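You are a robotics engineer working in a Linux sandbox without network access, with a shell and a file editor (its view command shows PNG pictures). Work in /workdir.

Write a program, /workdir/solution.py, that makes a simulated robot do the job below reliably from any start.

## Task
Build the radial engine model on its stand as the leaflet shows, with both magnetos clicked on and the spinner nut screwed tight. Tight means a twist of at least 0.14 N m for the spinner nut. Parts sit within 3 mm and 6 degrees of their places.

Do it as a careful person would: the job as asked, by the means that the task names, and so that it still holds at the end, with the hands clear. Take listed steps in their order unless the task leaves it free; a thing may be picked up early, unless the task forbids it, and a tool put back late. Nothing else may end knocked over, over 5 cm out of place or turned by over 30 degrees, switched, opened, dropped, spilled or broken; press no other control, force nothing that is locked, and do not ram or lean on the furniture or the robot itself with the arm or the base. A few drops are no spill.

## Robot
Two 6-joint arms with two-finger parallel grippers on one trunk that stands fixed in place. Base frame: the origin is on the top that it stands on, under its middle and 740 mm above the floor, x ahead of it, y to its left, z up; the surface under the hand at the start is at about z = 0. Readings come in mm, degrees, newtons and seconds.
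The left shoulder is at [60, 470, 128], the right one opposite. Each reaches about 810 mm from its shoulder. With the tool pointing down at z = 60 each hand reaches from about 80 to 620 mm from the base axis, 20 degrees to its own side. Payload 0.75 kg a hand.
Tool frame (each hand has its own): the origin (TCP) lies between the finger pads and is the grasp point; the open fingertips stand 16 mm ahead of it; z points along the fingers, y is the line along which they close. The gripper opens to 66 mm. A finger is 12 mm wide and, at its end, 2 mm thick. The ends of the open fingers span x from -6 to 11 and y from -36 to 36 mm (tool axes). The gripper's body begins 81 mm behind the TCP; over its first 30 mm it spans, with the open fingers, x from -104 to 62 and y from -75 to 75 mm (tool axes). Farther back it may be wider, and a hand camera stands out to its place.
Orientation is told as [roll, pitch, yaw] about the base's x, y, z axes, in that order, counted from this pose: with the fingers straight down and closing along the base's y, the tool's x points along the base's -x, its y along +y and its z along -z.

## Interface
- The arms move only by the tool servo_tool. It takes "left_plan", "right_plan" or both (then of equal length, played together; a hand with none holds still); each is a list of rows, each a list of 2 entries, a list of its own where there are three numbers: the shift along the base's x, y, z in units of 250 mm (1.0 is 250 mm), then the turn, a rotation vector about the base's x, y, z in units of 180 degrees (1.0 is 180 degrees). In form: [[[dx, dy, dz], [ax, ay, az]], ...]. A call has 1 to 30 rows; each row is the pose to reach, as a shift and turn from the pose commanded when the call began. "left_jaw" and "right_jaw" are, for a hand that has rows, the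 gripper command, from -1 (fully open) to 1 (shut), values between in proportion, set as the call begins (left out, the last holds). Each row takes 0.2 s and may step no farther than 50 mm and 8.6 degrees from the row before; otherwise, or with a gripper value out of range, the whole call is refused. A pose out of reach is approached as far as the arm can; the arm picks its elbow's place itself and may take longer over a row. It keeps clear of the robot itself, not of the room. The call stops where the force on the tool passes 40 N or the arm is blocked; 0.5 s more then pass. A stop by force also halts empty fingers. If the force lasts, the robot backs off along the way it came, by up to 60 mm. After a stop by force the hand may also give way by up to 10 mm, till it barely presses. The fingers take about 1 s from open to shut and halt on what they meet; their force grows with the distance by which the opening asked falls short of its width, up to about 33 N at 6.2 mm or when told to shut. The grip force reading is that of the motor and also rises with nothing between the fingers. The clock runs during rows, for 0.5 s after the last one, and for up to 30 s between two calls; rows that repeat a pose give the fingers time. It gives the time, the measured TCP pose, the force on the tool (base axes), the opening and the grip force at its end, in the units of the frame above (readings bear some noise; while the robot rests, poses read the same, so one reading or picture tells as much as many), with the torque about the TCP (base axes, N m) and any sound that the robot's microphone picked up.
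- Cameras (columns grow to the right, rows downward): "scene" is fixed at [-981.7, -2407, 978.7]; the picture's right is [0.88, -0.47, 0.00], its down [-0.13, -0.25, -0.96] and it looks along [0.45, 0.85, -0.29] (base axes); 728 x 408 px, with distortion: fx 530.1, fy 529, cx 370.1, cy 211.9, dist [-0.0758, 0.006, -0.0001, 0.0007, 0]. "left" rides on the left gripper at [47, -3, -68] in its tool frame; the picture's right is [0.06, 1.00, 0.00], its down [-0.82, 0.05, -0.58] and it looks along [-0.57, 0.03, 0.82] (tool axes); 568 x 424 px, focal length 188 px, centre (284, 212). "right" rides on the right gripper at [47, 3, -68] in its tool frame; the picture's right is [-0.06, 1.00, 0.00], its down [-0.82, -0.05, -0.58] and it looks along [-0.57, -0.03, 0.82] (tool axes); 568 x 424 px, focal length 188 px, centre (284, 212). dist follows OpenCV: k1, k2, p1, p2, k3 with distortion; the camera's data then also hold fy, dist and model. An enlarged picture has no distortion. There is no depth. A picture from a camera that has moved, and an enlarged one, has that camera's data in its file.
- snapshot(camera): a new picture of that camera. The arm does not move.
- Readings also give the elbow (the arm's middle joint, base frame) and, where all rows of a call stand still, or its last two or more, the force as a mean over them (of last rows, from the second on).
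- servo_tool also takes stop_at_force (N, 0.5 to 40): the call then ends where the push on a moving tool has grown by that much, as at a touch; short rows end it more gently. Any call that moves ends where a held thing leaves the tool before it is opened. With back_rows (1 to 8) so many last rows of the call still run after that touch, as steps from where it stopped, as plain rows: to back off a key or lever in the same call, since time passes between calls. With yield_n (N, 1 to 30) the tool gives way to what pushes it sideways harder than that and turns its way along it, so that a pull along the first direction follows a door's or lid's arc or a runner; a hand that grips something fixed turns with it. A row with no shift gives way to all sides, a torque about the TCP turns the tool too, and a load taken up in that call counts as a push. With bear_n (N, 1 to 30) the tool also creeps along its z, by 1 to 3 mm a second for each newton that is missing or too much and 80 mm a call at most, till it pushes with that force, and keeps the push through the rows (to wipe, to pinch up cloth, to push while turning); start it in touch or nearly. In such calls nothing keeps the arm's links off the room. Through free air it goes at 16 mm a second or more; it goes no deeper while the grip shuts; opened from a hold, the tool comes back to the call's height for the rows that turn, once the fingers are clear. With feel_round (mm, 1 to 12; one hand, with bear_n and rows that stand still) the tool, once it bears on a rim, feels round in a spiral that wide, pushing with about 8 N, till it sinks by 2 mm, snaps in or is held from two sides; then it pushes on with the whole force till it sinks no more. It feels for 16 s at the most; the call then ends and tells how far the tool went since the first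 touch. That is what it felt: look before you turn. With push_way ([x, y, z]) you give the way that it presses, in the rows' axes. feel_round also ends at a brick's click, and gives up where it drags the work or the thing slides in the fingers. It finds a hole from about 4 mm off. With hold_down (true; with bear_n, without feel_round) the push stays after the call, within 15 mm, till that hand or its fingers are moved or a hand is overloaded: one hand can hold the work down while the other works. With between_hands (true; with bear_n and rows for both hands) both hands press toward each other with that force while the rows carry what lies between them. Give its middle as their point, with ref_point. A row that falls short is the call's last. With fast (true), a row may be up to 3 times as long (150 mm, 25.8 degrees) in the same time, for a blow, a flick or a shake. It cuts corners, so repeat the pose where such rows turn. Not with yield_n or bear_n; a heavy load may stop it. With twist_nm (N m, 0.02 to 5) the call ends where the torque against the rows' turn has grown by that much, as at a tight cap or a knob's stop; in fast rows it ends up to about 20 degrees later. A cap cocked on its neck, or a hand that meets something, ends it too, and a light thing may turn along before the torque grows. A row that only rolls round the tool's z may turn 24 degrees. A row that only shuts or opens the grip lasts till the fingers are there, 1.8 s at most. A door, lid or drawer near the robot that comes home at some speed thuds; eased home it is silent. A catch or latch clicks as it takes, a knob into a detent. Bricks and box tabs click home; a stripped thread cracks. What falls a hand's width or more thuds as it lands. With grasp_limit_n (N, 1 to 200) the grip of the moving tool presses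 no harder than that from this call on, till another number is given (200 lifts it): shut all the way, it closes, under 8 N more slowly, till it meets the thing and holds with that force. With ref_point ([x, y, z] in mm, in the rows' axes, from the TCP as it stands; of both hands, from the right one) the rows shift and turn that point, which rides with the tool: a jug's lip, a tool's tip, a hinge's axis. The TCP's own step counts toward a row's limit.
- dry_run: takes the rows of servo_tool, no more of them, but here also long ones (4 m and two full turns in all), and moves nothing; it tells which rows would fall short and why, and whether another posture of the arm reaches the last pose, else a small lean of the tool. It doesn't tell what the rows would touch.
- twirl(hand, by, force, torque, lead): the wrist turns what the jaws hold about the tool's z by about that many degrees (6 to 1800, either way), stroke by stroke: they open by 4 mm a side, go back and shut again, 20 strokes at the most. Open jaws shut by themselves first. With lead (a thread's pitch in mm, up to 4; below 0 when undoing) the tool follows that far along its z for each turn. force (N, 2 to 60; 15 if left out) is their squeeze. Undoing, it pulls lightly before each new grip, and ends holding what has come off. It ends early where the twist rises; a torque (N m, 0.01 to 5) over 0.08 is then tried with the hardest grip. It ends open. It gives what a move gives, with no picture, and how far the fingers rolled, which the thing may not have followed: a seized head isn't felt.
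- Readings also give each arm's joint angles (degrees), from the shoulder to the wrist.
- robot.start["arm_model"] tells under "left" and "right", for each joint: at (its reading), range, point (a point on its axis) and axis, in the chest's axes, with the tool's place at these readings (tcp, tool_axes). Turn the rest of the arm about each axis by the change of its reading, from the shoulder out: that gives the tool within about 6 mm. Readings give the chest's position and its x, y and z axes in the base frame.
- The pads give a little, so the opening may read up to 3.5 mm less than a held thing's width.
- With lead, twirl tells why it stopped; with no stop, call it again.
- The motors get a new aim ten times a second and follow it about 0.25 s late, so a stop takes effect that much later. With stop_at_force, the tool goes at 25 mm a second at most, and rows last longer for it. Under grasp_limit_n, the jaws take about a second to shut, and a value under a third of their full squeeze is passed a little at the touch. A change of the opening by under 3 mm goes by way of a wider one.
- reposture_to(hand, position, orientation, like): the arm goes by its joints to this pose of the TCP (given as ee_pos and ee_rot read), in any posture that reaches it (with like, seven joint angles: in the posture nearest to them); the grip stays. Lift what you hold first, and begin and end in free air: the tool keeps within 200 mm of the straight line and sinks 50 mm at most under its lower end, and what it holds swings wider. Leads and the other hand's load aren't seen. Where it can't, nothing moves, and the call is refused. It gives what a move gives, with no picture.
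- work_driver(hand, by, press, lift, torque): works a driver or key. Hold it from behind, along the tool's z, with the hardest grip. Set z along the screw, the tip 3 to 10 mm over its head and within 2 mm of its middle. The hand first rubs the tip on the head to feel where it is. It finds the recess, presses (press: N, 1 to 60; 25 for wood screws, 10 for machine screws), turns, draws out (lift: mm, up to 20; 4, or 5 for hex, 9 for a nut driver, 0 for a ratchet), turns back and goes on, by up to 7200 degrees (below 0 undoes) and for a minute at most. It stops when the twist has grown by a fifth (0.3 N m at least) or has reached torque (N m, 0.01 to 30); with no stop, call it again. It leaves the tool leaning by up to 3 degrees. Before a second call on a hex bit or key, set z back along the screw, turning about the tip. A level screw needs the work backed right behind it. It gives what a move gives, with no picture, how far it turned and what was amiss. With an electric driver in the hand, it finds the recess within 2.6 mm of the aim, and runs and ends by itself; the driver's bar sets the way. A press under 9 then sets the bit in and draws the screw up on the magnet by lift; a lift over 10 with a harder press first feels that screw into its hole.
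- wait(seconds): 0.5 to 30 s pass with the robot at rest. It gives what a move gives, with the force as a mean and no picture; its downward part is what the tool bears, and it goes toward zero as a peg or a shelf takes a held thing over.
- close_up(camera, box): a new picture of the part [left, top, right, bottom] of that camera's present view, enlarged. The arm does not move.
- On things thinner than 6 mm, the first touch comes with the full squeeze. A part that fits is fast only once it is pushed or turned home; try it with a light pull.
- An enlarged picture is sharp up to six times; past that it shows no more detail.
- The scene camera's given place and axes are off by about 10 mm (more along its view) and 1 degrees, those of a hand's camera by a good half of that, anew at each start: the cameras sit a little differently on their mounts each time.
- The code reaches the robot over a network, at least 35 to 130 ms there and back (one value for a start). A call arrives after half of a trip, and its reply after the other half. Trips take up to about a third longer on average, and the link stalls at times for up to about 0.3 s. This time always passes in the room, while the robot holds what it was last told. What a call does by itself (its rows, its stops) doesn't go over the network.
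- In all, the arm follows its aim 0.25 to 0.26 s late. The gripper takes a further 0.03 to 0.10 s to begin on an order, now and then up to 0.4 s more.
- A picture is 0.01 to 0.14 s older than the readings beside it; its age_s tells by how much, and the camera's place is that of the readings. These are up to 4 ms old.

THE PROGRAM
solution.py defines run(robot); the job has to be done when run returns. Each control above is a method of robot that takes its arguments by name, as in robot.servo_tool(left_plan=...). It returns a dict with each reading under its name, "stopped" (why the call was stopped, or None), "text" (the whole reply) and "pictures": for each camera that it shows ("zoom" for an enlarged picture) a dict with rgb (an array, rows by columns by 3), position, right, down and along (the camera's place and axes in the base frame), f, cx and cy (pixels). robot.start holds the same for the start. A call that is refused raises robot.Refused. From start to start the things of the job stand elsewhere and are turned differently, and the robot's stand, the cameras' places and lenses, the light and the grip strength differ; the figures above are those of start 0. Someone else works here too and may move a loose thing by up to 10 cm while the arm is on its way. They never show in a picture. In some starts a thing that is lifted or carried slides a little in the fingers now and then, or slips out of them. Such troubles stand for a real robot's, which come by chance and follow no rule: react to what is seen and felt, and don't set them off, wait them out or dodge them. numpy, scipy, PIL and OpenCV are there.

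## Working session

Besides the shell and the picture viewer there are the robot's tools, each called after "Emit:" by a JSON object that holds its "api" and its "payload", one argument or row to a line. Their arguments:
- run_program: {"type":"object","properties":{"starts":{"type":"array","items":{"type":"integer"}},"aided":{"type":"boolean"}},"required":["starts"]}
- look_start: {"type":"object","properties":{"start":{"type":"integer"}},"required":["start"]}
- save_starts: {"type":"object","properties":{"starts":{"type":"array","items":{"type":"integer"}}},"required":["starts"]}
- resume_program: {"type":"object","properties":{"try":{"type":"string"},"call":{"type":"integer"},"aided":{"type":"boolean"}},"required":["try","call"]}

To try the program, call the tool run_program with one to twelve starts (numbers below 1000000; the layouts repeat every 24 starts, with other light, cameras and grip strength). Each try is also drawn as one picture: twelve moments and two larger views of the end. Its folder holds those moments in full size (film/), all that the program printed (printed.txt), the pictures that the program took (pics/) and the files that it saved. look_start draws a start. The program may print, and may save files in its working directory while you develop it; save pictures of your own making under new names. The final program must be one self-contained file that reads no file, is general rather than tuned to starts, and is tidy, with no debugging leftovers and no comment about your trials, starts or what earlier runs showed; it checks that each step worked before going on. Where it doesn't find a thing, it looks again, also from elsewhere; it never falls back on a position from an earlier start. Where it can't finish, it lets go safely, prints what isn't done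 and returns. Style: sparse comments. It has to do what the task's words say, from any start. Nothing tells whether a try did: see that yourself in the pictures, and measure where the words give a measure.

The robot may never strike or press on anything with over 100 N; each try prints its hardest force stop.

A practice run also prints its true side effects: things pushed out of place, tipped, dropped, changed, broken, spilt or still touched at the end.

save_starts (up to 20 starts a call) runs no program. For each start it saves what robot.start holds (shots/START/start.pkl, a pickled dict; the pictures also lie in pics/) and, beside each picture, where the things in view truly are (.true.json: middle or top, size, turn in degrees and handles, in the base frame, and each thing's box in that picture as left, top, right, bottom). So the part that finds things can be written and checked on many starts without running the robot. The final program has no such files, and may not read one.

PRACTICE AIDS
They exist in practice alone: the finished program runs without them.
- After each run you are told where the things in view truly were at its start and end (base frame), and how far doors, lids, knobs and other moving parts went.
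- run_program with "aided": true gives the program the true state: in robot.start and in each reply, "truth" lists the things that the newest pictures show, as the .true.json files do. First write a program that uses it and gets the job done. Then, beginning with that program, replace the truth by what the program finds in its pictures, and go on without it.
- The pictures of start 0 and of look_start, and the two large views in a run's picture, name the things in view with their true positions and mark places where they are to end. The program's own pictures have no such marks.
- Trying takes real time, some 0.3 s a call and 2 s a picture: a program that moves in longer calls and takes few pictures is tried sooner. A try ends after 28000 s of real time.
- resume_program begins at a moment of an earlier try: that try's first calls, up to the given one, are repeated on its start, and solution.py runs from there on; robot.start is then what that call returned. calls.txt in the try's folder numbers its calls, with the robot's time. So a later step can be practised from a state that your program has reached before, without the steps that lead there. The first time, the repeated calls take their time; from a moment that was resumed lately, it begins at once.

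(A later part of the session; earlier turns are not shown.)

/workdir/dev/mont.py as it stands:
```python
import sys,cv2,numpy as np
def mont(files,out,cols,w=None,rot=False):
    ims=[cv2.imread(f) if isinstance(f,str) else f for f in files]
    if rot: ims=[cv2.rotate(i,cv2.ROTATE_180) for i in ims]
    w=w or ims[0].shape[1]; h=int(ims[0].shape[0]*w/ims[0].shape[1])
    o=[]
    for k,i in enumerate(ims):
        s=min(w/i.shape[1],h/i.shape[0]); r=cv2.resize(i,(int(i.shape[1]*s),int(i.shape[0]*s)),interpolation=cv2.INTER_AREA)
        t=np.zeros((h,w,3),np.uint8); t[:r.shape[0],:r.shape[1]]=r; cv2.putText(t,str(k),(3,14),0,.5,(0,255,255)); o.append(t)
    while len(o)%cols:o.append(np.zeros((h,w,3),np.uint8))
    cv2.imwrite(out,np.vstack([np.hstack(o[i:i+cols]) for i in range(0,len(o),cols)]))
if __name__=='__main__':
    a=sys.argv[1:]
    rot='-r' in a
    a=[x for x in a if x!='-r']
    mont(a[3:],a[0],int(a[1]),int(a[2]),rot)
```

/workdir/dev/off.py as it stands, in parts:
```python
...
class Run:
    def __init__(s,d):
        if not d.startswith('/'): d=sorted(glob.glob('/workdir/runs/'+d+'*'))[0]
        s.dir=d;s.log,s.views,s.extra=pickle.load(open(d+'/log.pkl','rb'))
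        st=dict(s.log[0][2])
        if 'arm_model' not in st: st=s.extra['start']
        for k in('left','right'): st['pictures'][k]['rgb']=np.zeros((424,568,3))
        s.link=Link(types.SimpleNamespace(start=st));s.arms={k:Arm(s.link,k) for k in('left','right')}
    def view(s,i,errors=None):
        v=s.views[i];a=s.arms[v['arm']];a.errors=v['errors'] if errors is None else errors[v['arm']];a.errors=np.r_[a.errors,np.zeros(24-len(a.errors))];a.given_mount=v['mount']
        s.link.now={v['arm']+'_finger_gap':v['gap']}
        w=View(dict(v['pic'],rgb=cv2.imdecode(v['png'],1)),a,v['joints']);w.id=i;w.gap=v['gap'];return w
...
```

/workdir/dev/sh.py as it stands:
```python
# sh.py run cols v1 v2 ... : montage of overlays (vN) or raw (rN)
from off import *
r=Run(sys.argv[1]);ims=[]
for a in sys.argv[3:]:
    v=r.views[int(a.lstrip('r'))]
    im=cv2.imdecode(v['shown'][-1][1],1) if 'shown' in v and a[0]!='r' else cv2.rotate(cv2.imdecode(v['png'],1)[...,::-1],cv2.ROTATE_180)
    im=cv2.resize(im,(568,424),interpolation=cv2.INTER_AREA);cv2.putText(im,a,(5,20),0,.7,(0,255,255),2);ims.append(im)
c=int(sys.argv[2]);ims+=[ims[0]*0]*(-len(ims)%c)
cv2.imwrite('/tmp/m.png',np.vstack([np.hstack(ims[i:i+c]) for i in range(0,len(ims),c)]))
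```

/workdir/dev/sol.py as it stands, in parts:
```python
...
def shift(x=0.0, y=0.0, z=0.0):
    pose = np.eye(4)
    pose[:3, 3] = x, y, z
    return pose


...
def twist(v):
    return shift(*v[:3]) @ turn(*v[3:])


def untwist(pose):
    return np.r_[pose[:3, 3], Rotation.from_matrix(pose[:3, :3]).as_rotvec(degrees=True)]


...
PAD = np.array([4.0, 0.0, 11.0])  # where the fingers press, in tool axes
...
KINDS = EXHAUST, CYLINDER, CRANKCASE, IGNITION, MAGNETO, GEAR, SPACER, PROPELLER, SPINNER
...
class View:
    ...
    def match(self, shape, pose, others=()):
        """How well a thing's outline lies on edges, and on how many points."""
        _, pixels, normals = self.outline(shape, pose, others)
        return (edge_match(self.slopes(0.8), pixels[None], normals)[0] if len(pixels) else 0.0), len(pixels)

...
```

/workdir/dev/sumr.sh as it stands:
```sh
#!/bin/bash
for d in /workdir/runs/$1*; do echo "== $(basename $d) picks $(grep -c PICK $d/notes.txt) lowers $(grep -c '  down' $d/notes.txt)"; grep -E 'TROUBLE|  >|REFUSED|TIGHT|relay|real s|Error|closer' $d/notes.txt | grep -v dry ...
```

```bash
cd /workdir/dev; cat > t9.py <<'EOF'
# collect held / seated cases (view + prior) into a small pickle per run
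from off import *
import re,os
os.makedirs('/workdir/dev/cases',exist_ok=True)
for d in sorted(sum((glob.glob('/workdir/runs/'+a+'*') for a in sys.argv[1:]),[])):
    if not os.path.exists(d+'/log.pkl'): continue
    r=Run(d);out=[]
    for l in open(d+'/notes.txt'):
        m=re.match(r'\[c(\d+) v(\d+) t\d+\]   (held|seated) (\D+?) (?:[\d.]+ )?(-?[\d.]+) \[(.*)\]',l)
        if not m:continue
        k=[k.name for k in KINDS].index(m[4]);i=int(m[2]);view=r.view(i);p0=r.views[i]['shown'][-1][0];tw=twist(np.array(m[6].split(),float))
        about=view.tool@shift(*PAD)
        exp=about@inv(tw)@inv(about)@p0 if m[3]=='held' else p0@inv(tw)
        out.append(dict(what=m[3],kind=k,call=int(m[1]),view=i,expected=exp,pose=p0,score=float(m[5]),change=untwist(tw)))
    pickle.dump(out,open('/workdir/dev/cases/'+os.path.basename(d),'wb'))
    for c in out:
        if abs(c['change'][:3]).max()>3 or abs(c['change'][3:5+bool(KINDS[c['kind']].period)]).max()>3.5: print(os.path.basename(d),c['view'],c['what'],KINDS[c['kind']].name[:4],c['score'],c['change'].round(1))
EOF
python3 t9.py 025 026; python3 sh.py 026_start34 3 45 47 48 50 53 56
```

```text
025_start27 27 held exha 0.82 [-3.5  0.2  2.9  0.8 -0.2  1.9]
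025_start27 66 held cyli 0.58 [-0.7 -0.1  0.   0.3  8.  -0.2]
025_start29 45 held cyli 0.44 [ 1.1 -0.  -1.  -0.4  6.  -0.3]
025_start29 95 held cyli 0.58 [-0.3 -0.4 -0.1 -5.7  2.4  1.7]
025_start29 146 held spin 0.63 [ 0.6 -0.1  1.3 -0.  -4.   0. ]
025_start37 141 held spin 0.78 [  0.6  -0.5   5.4   0.4 -18.6  -0.1]
025_start37 148 held spin 0.67 [ -0.1   0.6  -5.7  -1.2 -22.8  -1. ]
025_start37 149 held spin 0.81 [ 2.4 -0.6  4.9  0.7 23.   0.2]
025_start37 152 held spin 0.59 [ -4.6   0.2   0.3  -0.8 -23.8  -0.5]
025_start37 158 held spin 0.77 [ 2.5 -0.5  2.2  0.8 21.6  0.3]
025_start37 161 held spin 0.62 [  1.8   0.2  -6.3  -1.3 -21.3  -0.8]
025_start37 164 held spin 0.83 [ 1.  -0.4  5.6  0.2 21.7  0. ]
025_start37 167 held spin 0.51 [-0.3  0.1 -5.5  0.7 10.2  0.2]
025_start39 88 held cyli 0.57 [ 0.8 -0.4  1.6 13.4 -6.1  1.4]
025_start39 109 seated igni 0.61 [-1.   0.4  0.4 -0.5 -0.2  5.2]
025_start39 116 seated igni 0.59 [ 1.   1.5 -0.1 -0.3 -0.6 -4.4]
025_start39 152 held bras 0.48 [ 0.1 -0.  -0.5  0.3  3.6 -0.1]
025_start39 162 held prop 0.43 [-0.   0.2 -0.  -3.2 -0.2 -5.9]
025_start39 164 held prop 0.32 [-0.7  0.2  1.3  2.3 -0.7  5.2]
025_start39 168 held spin 0.52 [ 1.  -0.2  1.  -0.5 -6.1 -0. ]
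025_start43 78 held cyli 0.51 [ 0.1  0.1 -0.1 -0.4 -3.7 -0.2]
025_start43 91 held cyli 0.62 [ -0.2  -0.2   1.4 -14.6   8.4   1.6]
026_start22 66 seated cyli 0.53 [ 1.2  0.  -0.1 -0.2 -6.3  0.3]
026_start22 68 held cyli 0.47 [ 3.2 -0.2  1.5 -0.3 -5.9 -0.3]
026_start22 87 seated cyli 0.55 [ 1.2 -0.1  1.9 -0.3 -5.4 -0. ]
026_start22 101 seated cyli 0.49 [ 0.8 -0.   0.3  0.2 -6.2 -0.1]
026_start22 103 held cyli 0.46 [-0.5 -0.1  1.2  0.4  4.4  2. ]
026_start22 117 seated cyli 0.45 [ 1.1 -0.2  0.4 -0.3 -6.  -0.1]
026_start22 119 held cyli 0.46 [ 2.5 -0.3  1.3 -0.8 -5.4 -2.5]
026_start25 49 held cyli 0.45 [ 0.2 -0.1 -0.5  1.   4.6  0.1]
026_start25 50 held cyli 0.54 [-0.3 -0.1  0.4  0.8 -4.7 -0.2]
026_start25 89 seated cyli 0.52 [ 1.1  0.9  3.4  1.9 -1.1  0.2]
026_start25 105 held cyli 0.48 [ 0.3 -0.3  2.2 15.8  6.6 -0.8]
026_start25 159 held prop 0.63 [ 0.1  0.  -0.9  3.7 13.9  5.1]
026_start31 50 held cyli 0.43 [-0.3  0.   0.4  0.5  4.  -0.3]
026_start31 53 held cyli 0.55 [ 0.3 -0.4 -0.2  2.9 -4.4  0.6]
026_start31 76 held cyli 0.47 [-0.8  0.2 -1.  -1.5 -7.3  0.4]
026_start31 142 held bras 0.72 [-0.1 -0.1 -0.1 -0.1  4.4  0.1]
026_start31 145 held bras 0.73 [-0.4  0.  -0.   0.   3.9 -0. ]
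026_start32 71 held cyli 0.57 [ 0.2  0.  -0.3 -0.   4.4 -0.3]
026_start32 89 seated cyli 0.51 [ 1.2 -0.2  0.4 -0.1 -5.9 -0.3]
026_start32 91 held cyli 0.61 [-0.2 -0.   1.3 -0.9  4.3 -0.6]
026_start33 30 held exha 0.92 [ 3.5 -0.1 -0.9 -0.8 -0.4 -2. ]
026_start33 113 held igni 0.6 [ 3.7 -0.8  5.8 -6.8 -3.1  1. ]
026_start33 114 held igni 0.54 [-8.   0.5  2.1  7.2  6.6  0. ]
026_start33 119 seated igni 0.53 [-1.1 -2.2 -0.2 -7.8 -0.9 -0.2]
026_start34 47 held cyli 0.53 [ 0.3 -0.3 -0.2  1.3  3.9  0.1]
026_start34 48 held cyli 0.5 [-0.4  0.3  0.3 -2.8 -3.9  0.1]
026_start34 50 held cyli 0.52 [ 0.5 -0.3 -0.3  2.5  3.7 -0.1]
026_start34 53 held cyli 0.56 [-0.3 -0.1 -0.5  0.3  9.6 -0.3]
026_start34 74 held cyli 0.56 [ 0.4 -0.1 -0.4  0.8  4.9 -0.4]
026_start34 101 held cyli 0.6 [ 0.  -0.  -0.4  0.3 -5.8 -0.2]
026_start34 131 held cyli 0.57 [ 0.3  0.  -0.5  0.5 -7.5  0.4]
026_start34 181 held prop 0.65 [-0.3 -0.  -1.5 -0.3 20.4 -1.4]
026_start34 184 held prop 0.51 [-0.  -0.  -0.3 -0.8  8.5 -1.7]
026_start36 95 held cyli 0.44 [-0.6 -0.  -0.6  0.4 -8.7 -0.8]
026_start36 131 held igni 0.67 [ 0.3 -0.6  0.5 -3.8 -0.3 -1.1]
```

View /tmp/m.png

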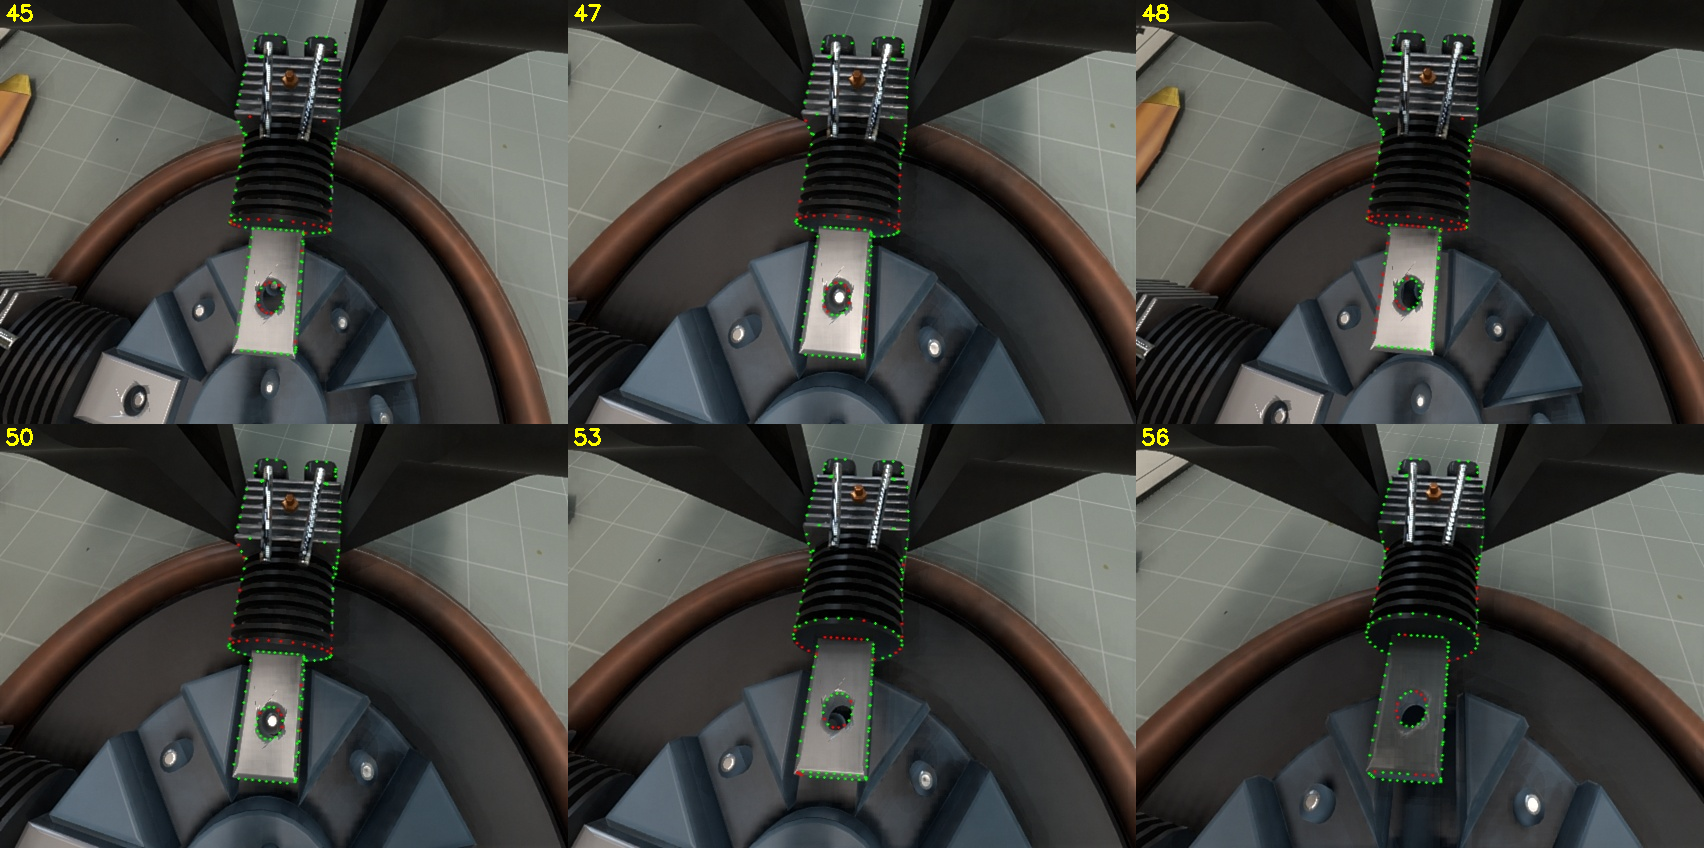

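```bash
cd /workdir/dev; for s in 25 34; do awk '/PICK propeller/{p=1} /PICK spinner/{p=0} p' ../runs/026_start$s/notes.txt | grep -v -E "settle|dry_run|stand" | tail -n +4| cut -c1-125; echo; done;  python3 sh.py 026_start34 3 179 181 184
```

```text
[c571 v152 t1106] TROUBLE the propeller is not in the fingers
[c582 v154 t1116] propeller [(0.78, array([461., 195.])), (0.16, array([548., 321.]))]
[c582 v154 t1116] PICK propeller 3.96 left 2.42 [461.3  194.71] 
[c584 v155 t1122]   lying propeller 0.79 [ 0.68 -1.42  0.08 -0.03 -0.05  0.04]
[c588 v155 t1132]   grasp [-0.77  0.55 -0.64  0.15 -0.17  0.13] [-0.51  0.23  0.25 -0.1  -0.47 -0.3 ] 26.60 33.4
[c590 v156 t1134]   held propeller 26.60 0.75 [ 0.25  0.05  0.45  0.41 -0.   -0.04]
[c590 v156 t1134] DELIVER 0.33 [376.67 107.22 115.4 ]
[c593 v157 t1141]   held propeller 26.60 0.61 [ 0.23  0.02 -0.06  0.09 -0.   -0.13]
[c598 v158 t1155]   lower 12.00 [ 1.1  -1.12 15.02 -0.25 -0.42  0.08] [ 1.4 -0.4  5.1] 26.50
[c599 v158 t1157]   lower -3.00 [ 2.13 -1.82 10.91 -0.94 -1.16 -0.14] [-4.6  4.1 15. ] 26.40
[c600 v159 t1157]   held propeller 26.40 0.63 [ 0.11  0.02 -0.89  3.67 13.86  5.07]
[c600 v159 t1157]   down propeller 12.10 [-0.65 -0.31 12.1   4.64 11.58 -6.28]
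[c602 v160 t1159]   held propeller 26.40 0.68 [ 0.6  -0.21 -1.16  1.91  0.16  1.24]
[c606 v161 t1169]   lower 12.00 [-1.   -0.54 12.7  -0.11  0.15 -0.05] [ 0.  -1.9  2.8] 26.40
[c607 v161 t1170]   lower -3.00 [-0.73 -0.5  -0.26 -0.24  0.1  -0.09] [-2.2  2.2  5.9] 26.40
[c608 v162 t1170]   held propeller 26.40 0.47 [ 0.16 -0.09 -0.48  0.43  0.22  0.1 ]
[c608 v162 t1170]   down propeller -0.00 [-1.22 -0.46 -0.   -0.41  0.39 -0.46]
[c612 v163 t1176]   seated propeller 0.63 [-0.31 -0.18  0.2  -0.47  0.1   0.42]

[c684 v178 t1357]   held propeller 26.60 0.74 [ 0.82 -0.24  0.22  0.59 -0.04 -0.27]
[c684 v178 t1357] DELIVER 0.23 [326.27  63.11 115.4 ]
[c687 v179 t1361]   held propeller 26.60 0.48 [ 0.36 -0.09 -0.58 -0.25  0.24  0.04]
[c690 v180 t1368]   lower 12.00 [ 3.57 -0.56 18.98  0.32 -1.4  -0.08] [ 2.5 -4.6 11.9] 26.60
[c691 v181 t1368]   held propeller 26.60 0.65 [-0.28 -0.01 -1.49 -0.34 20.39 -1.41]
[c691 v181 t1368]   down propeller 20.85 [ 0.56 -0.59 20.85  0.45 18.99  1.42]
[c693 v182 t1371]   held propeller 26.60 0.53 [-0.04 -0.01 -0.06 -0.09  0.25  0.1 ]
[c696 v183 t1378]   lower 12.00 [ 0.34 -0.72 13.08  0.15 -0.25 -0.07] [ 1.4 -0.1  3.4] 26.30
[c697 v183 t1379]   lower -3.00 [ 0.19  0.55  8.29  0.33 -0.82 -0.07] [-2.3  6.8 15.1] 26.30
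[c698 v184 t1379]   held propeller 26.30 0.51 [-0.04 -0.02 -0.26 -0.81  8.47 -1.73]
[c698 v184 t1379]   down propeller 8.63 [-0.94  0.52  8.63  0.36  7.65  1.86]
[c700 v185 t1382]   held propeller 26.30 0.39 [ 0.23 -0.04 -0.5   0.05 -0.73  0.  ]
[c706 v186 t1401]   lower 12.00 [ 3.64  2.12 22.54  0.54 -1.41  0.47] [ 0.3  1.6 11.4] 26.30
[c707 v187 t1401]   held propeller 26.30 0.36 [-0.01 -0.02 -0.05  0.01 -0.22 -0.06]
[c707 v187 t1401]   down propeller 22.59 [ 3.64  2.09 22.59  0.49 -1.63  0.51]
[c709 v188 t1403]   held propeller 26.30 0.29 [ 0.03  0.02 -0.18 -0.18 -0.18  0.1 ]
[c718 v189 t1432]   lower 12.00 [ 0.25  0.3  12.38 -0.22  0.13 -0.05] [-0.3 -1.4  3.1] 26.30
[c719 v189 t1434]   lower -3.00 [ 0.55  0.3   0.32 -0.07 -0.21 -0.27] [-1.9  3.6  9.5] 26.30
[c720 v190 t1434]   held propeller 26.30 0.43 [-0.17  0.01  0.5   0.21  0.42 -0.23]
[c720 v190 t1434]   down propeller 0.04 [ 0.94  0.25  0.04 -0.35  0.23 -0.21]
[c724 v191 t1439]   seated propeller 0.46 [-0.32  0.21  0.47 -0.09  0.22 -1.27]
```

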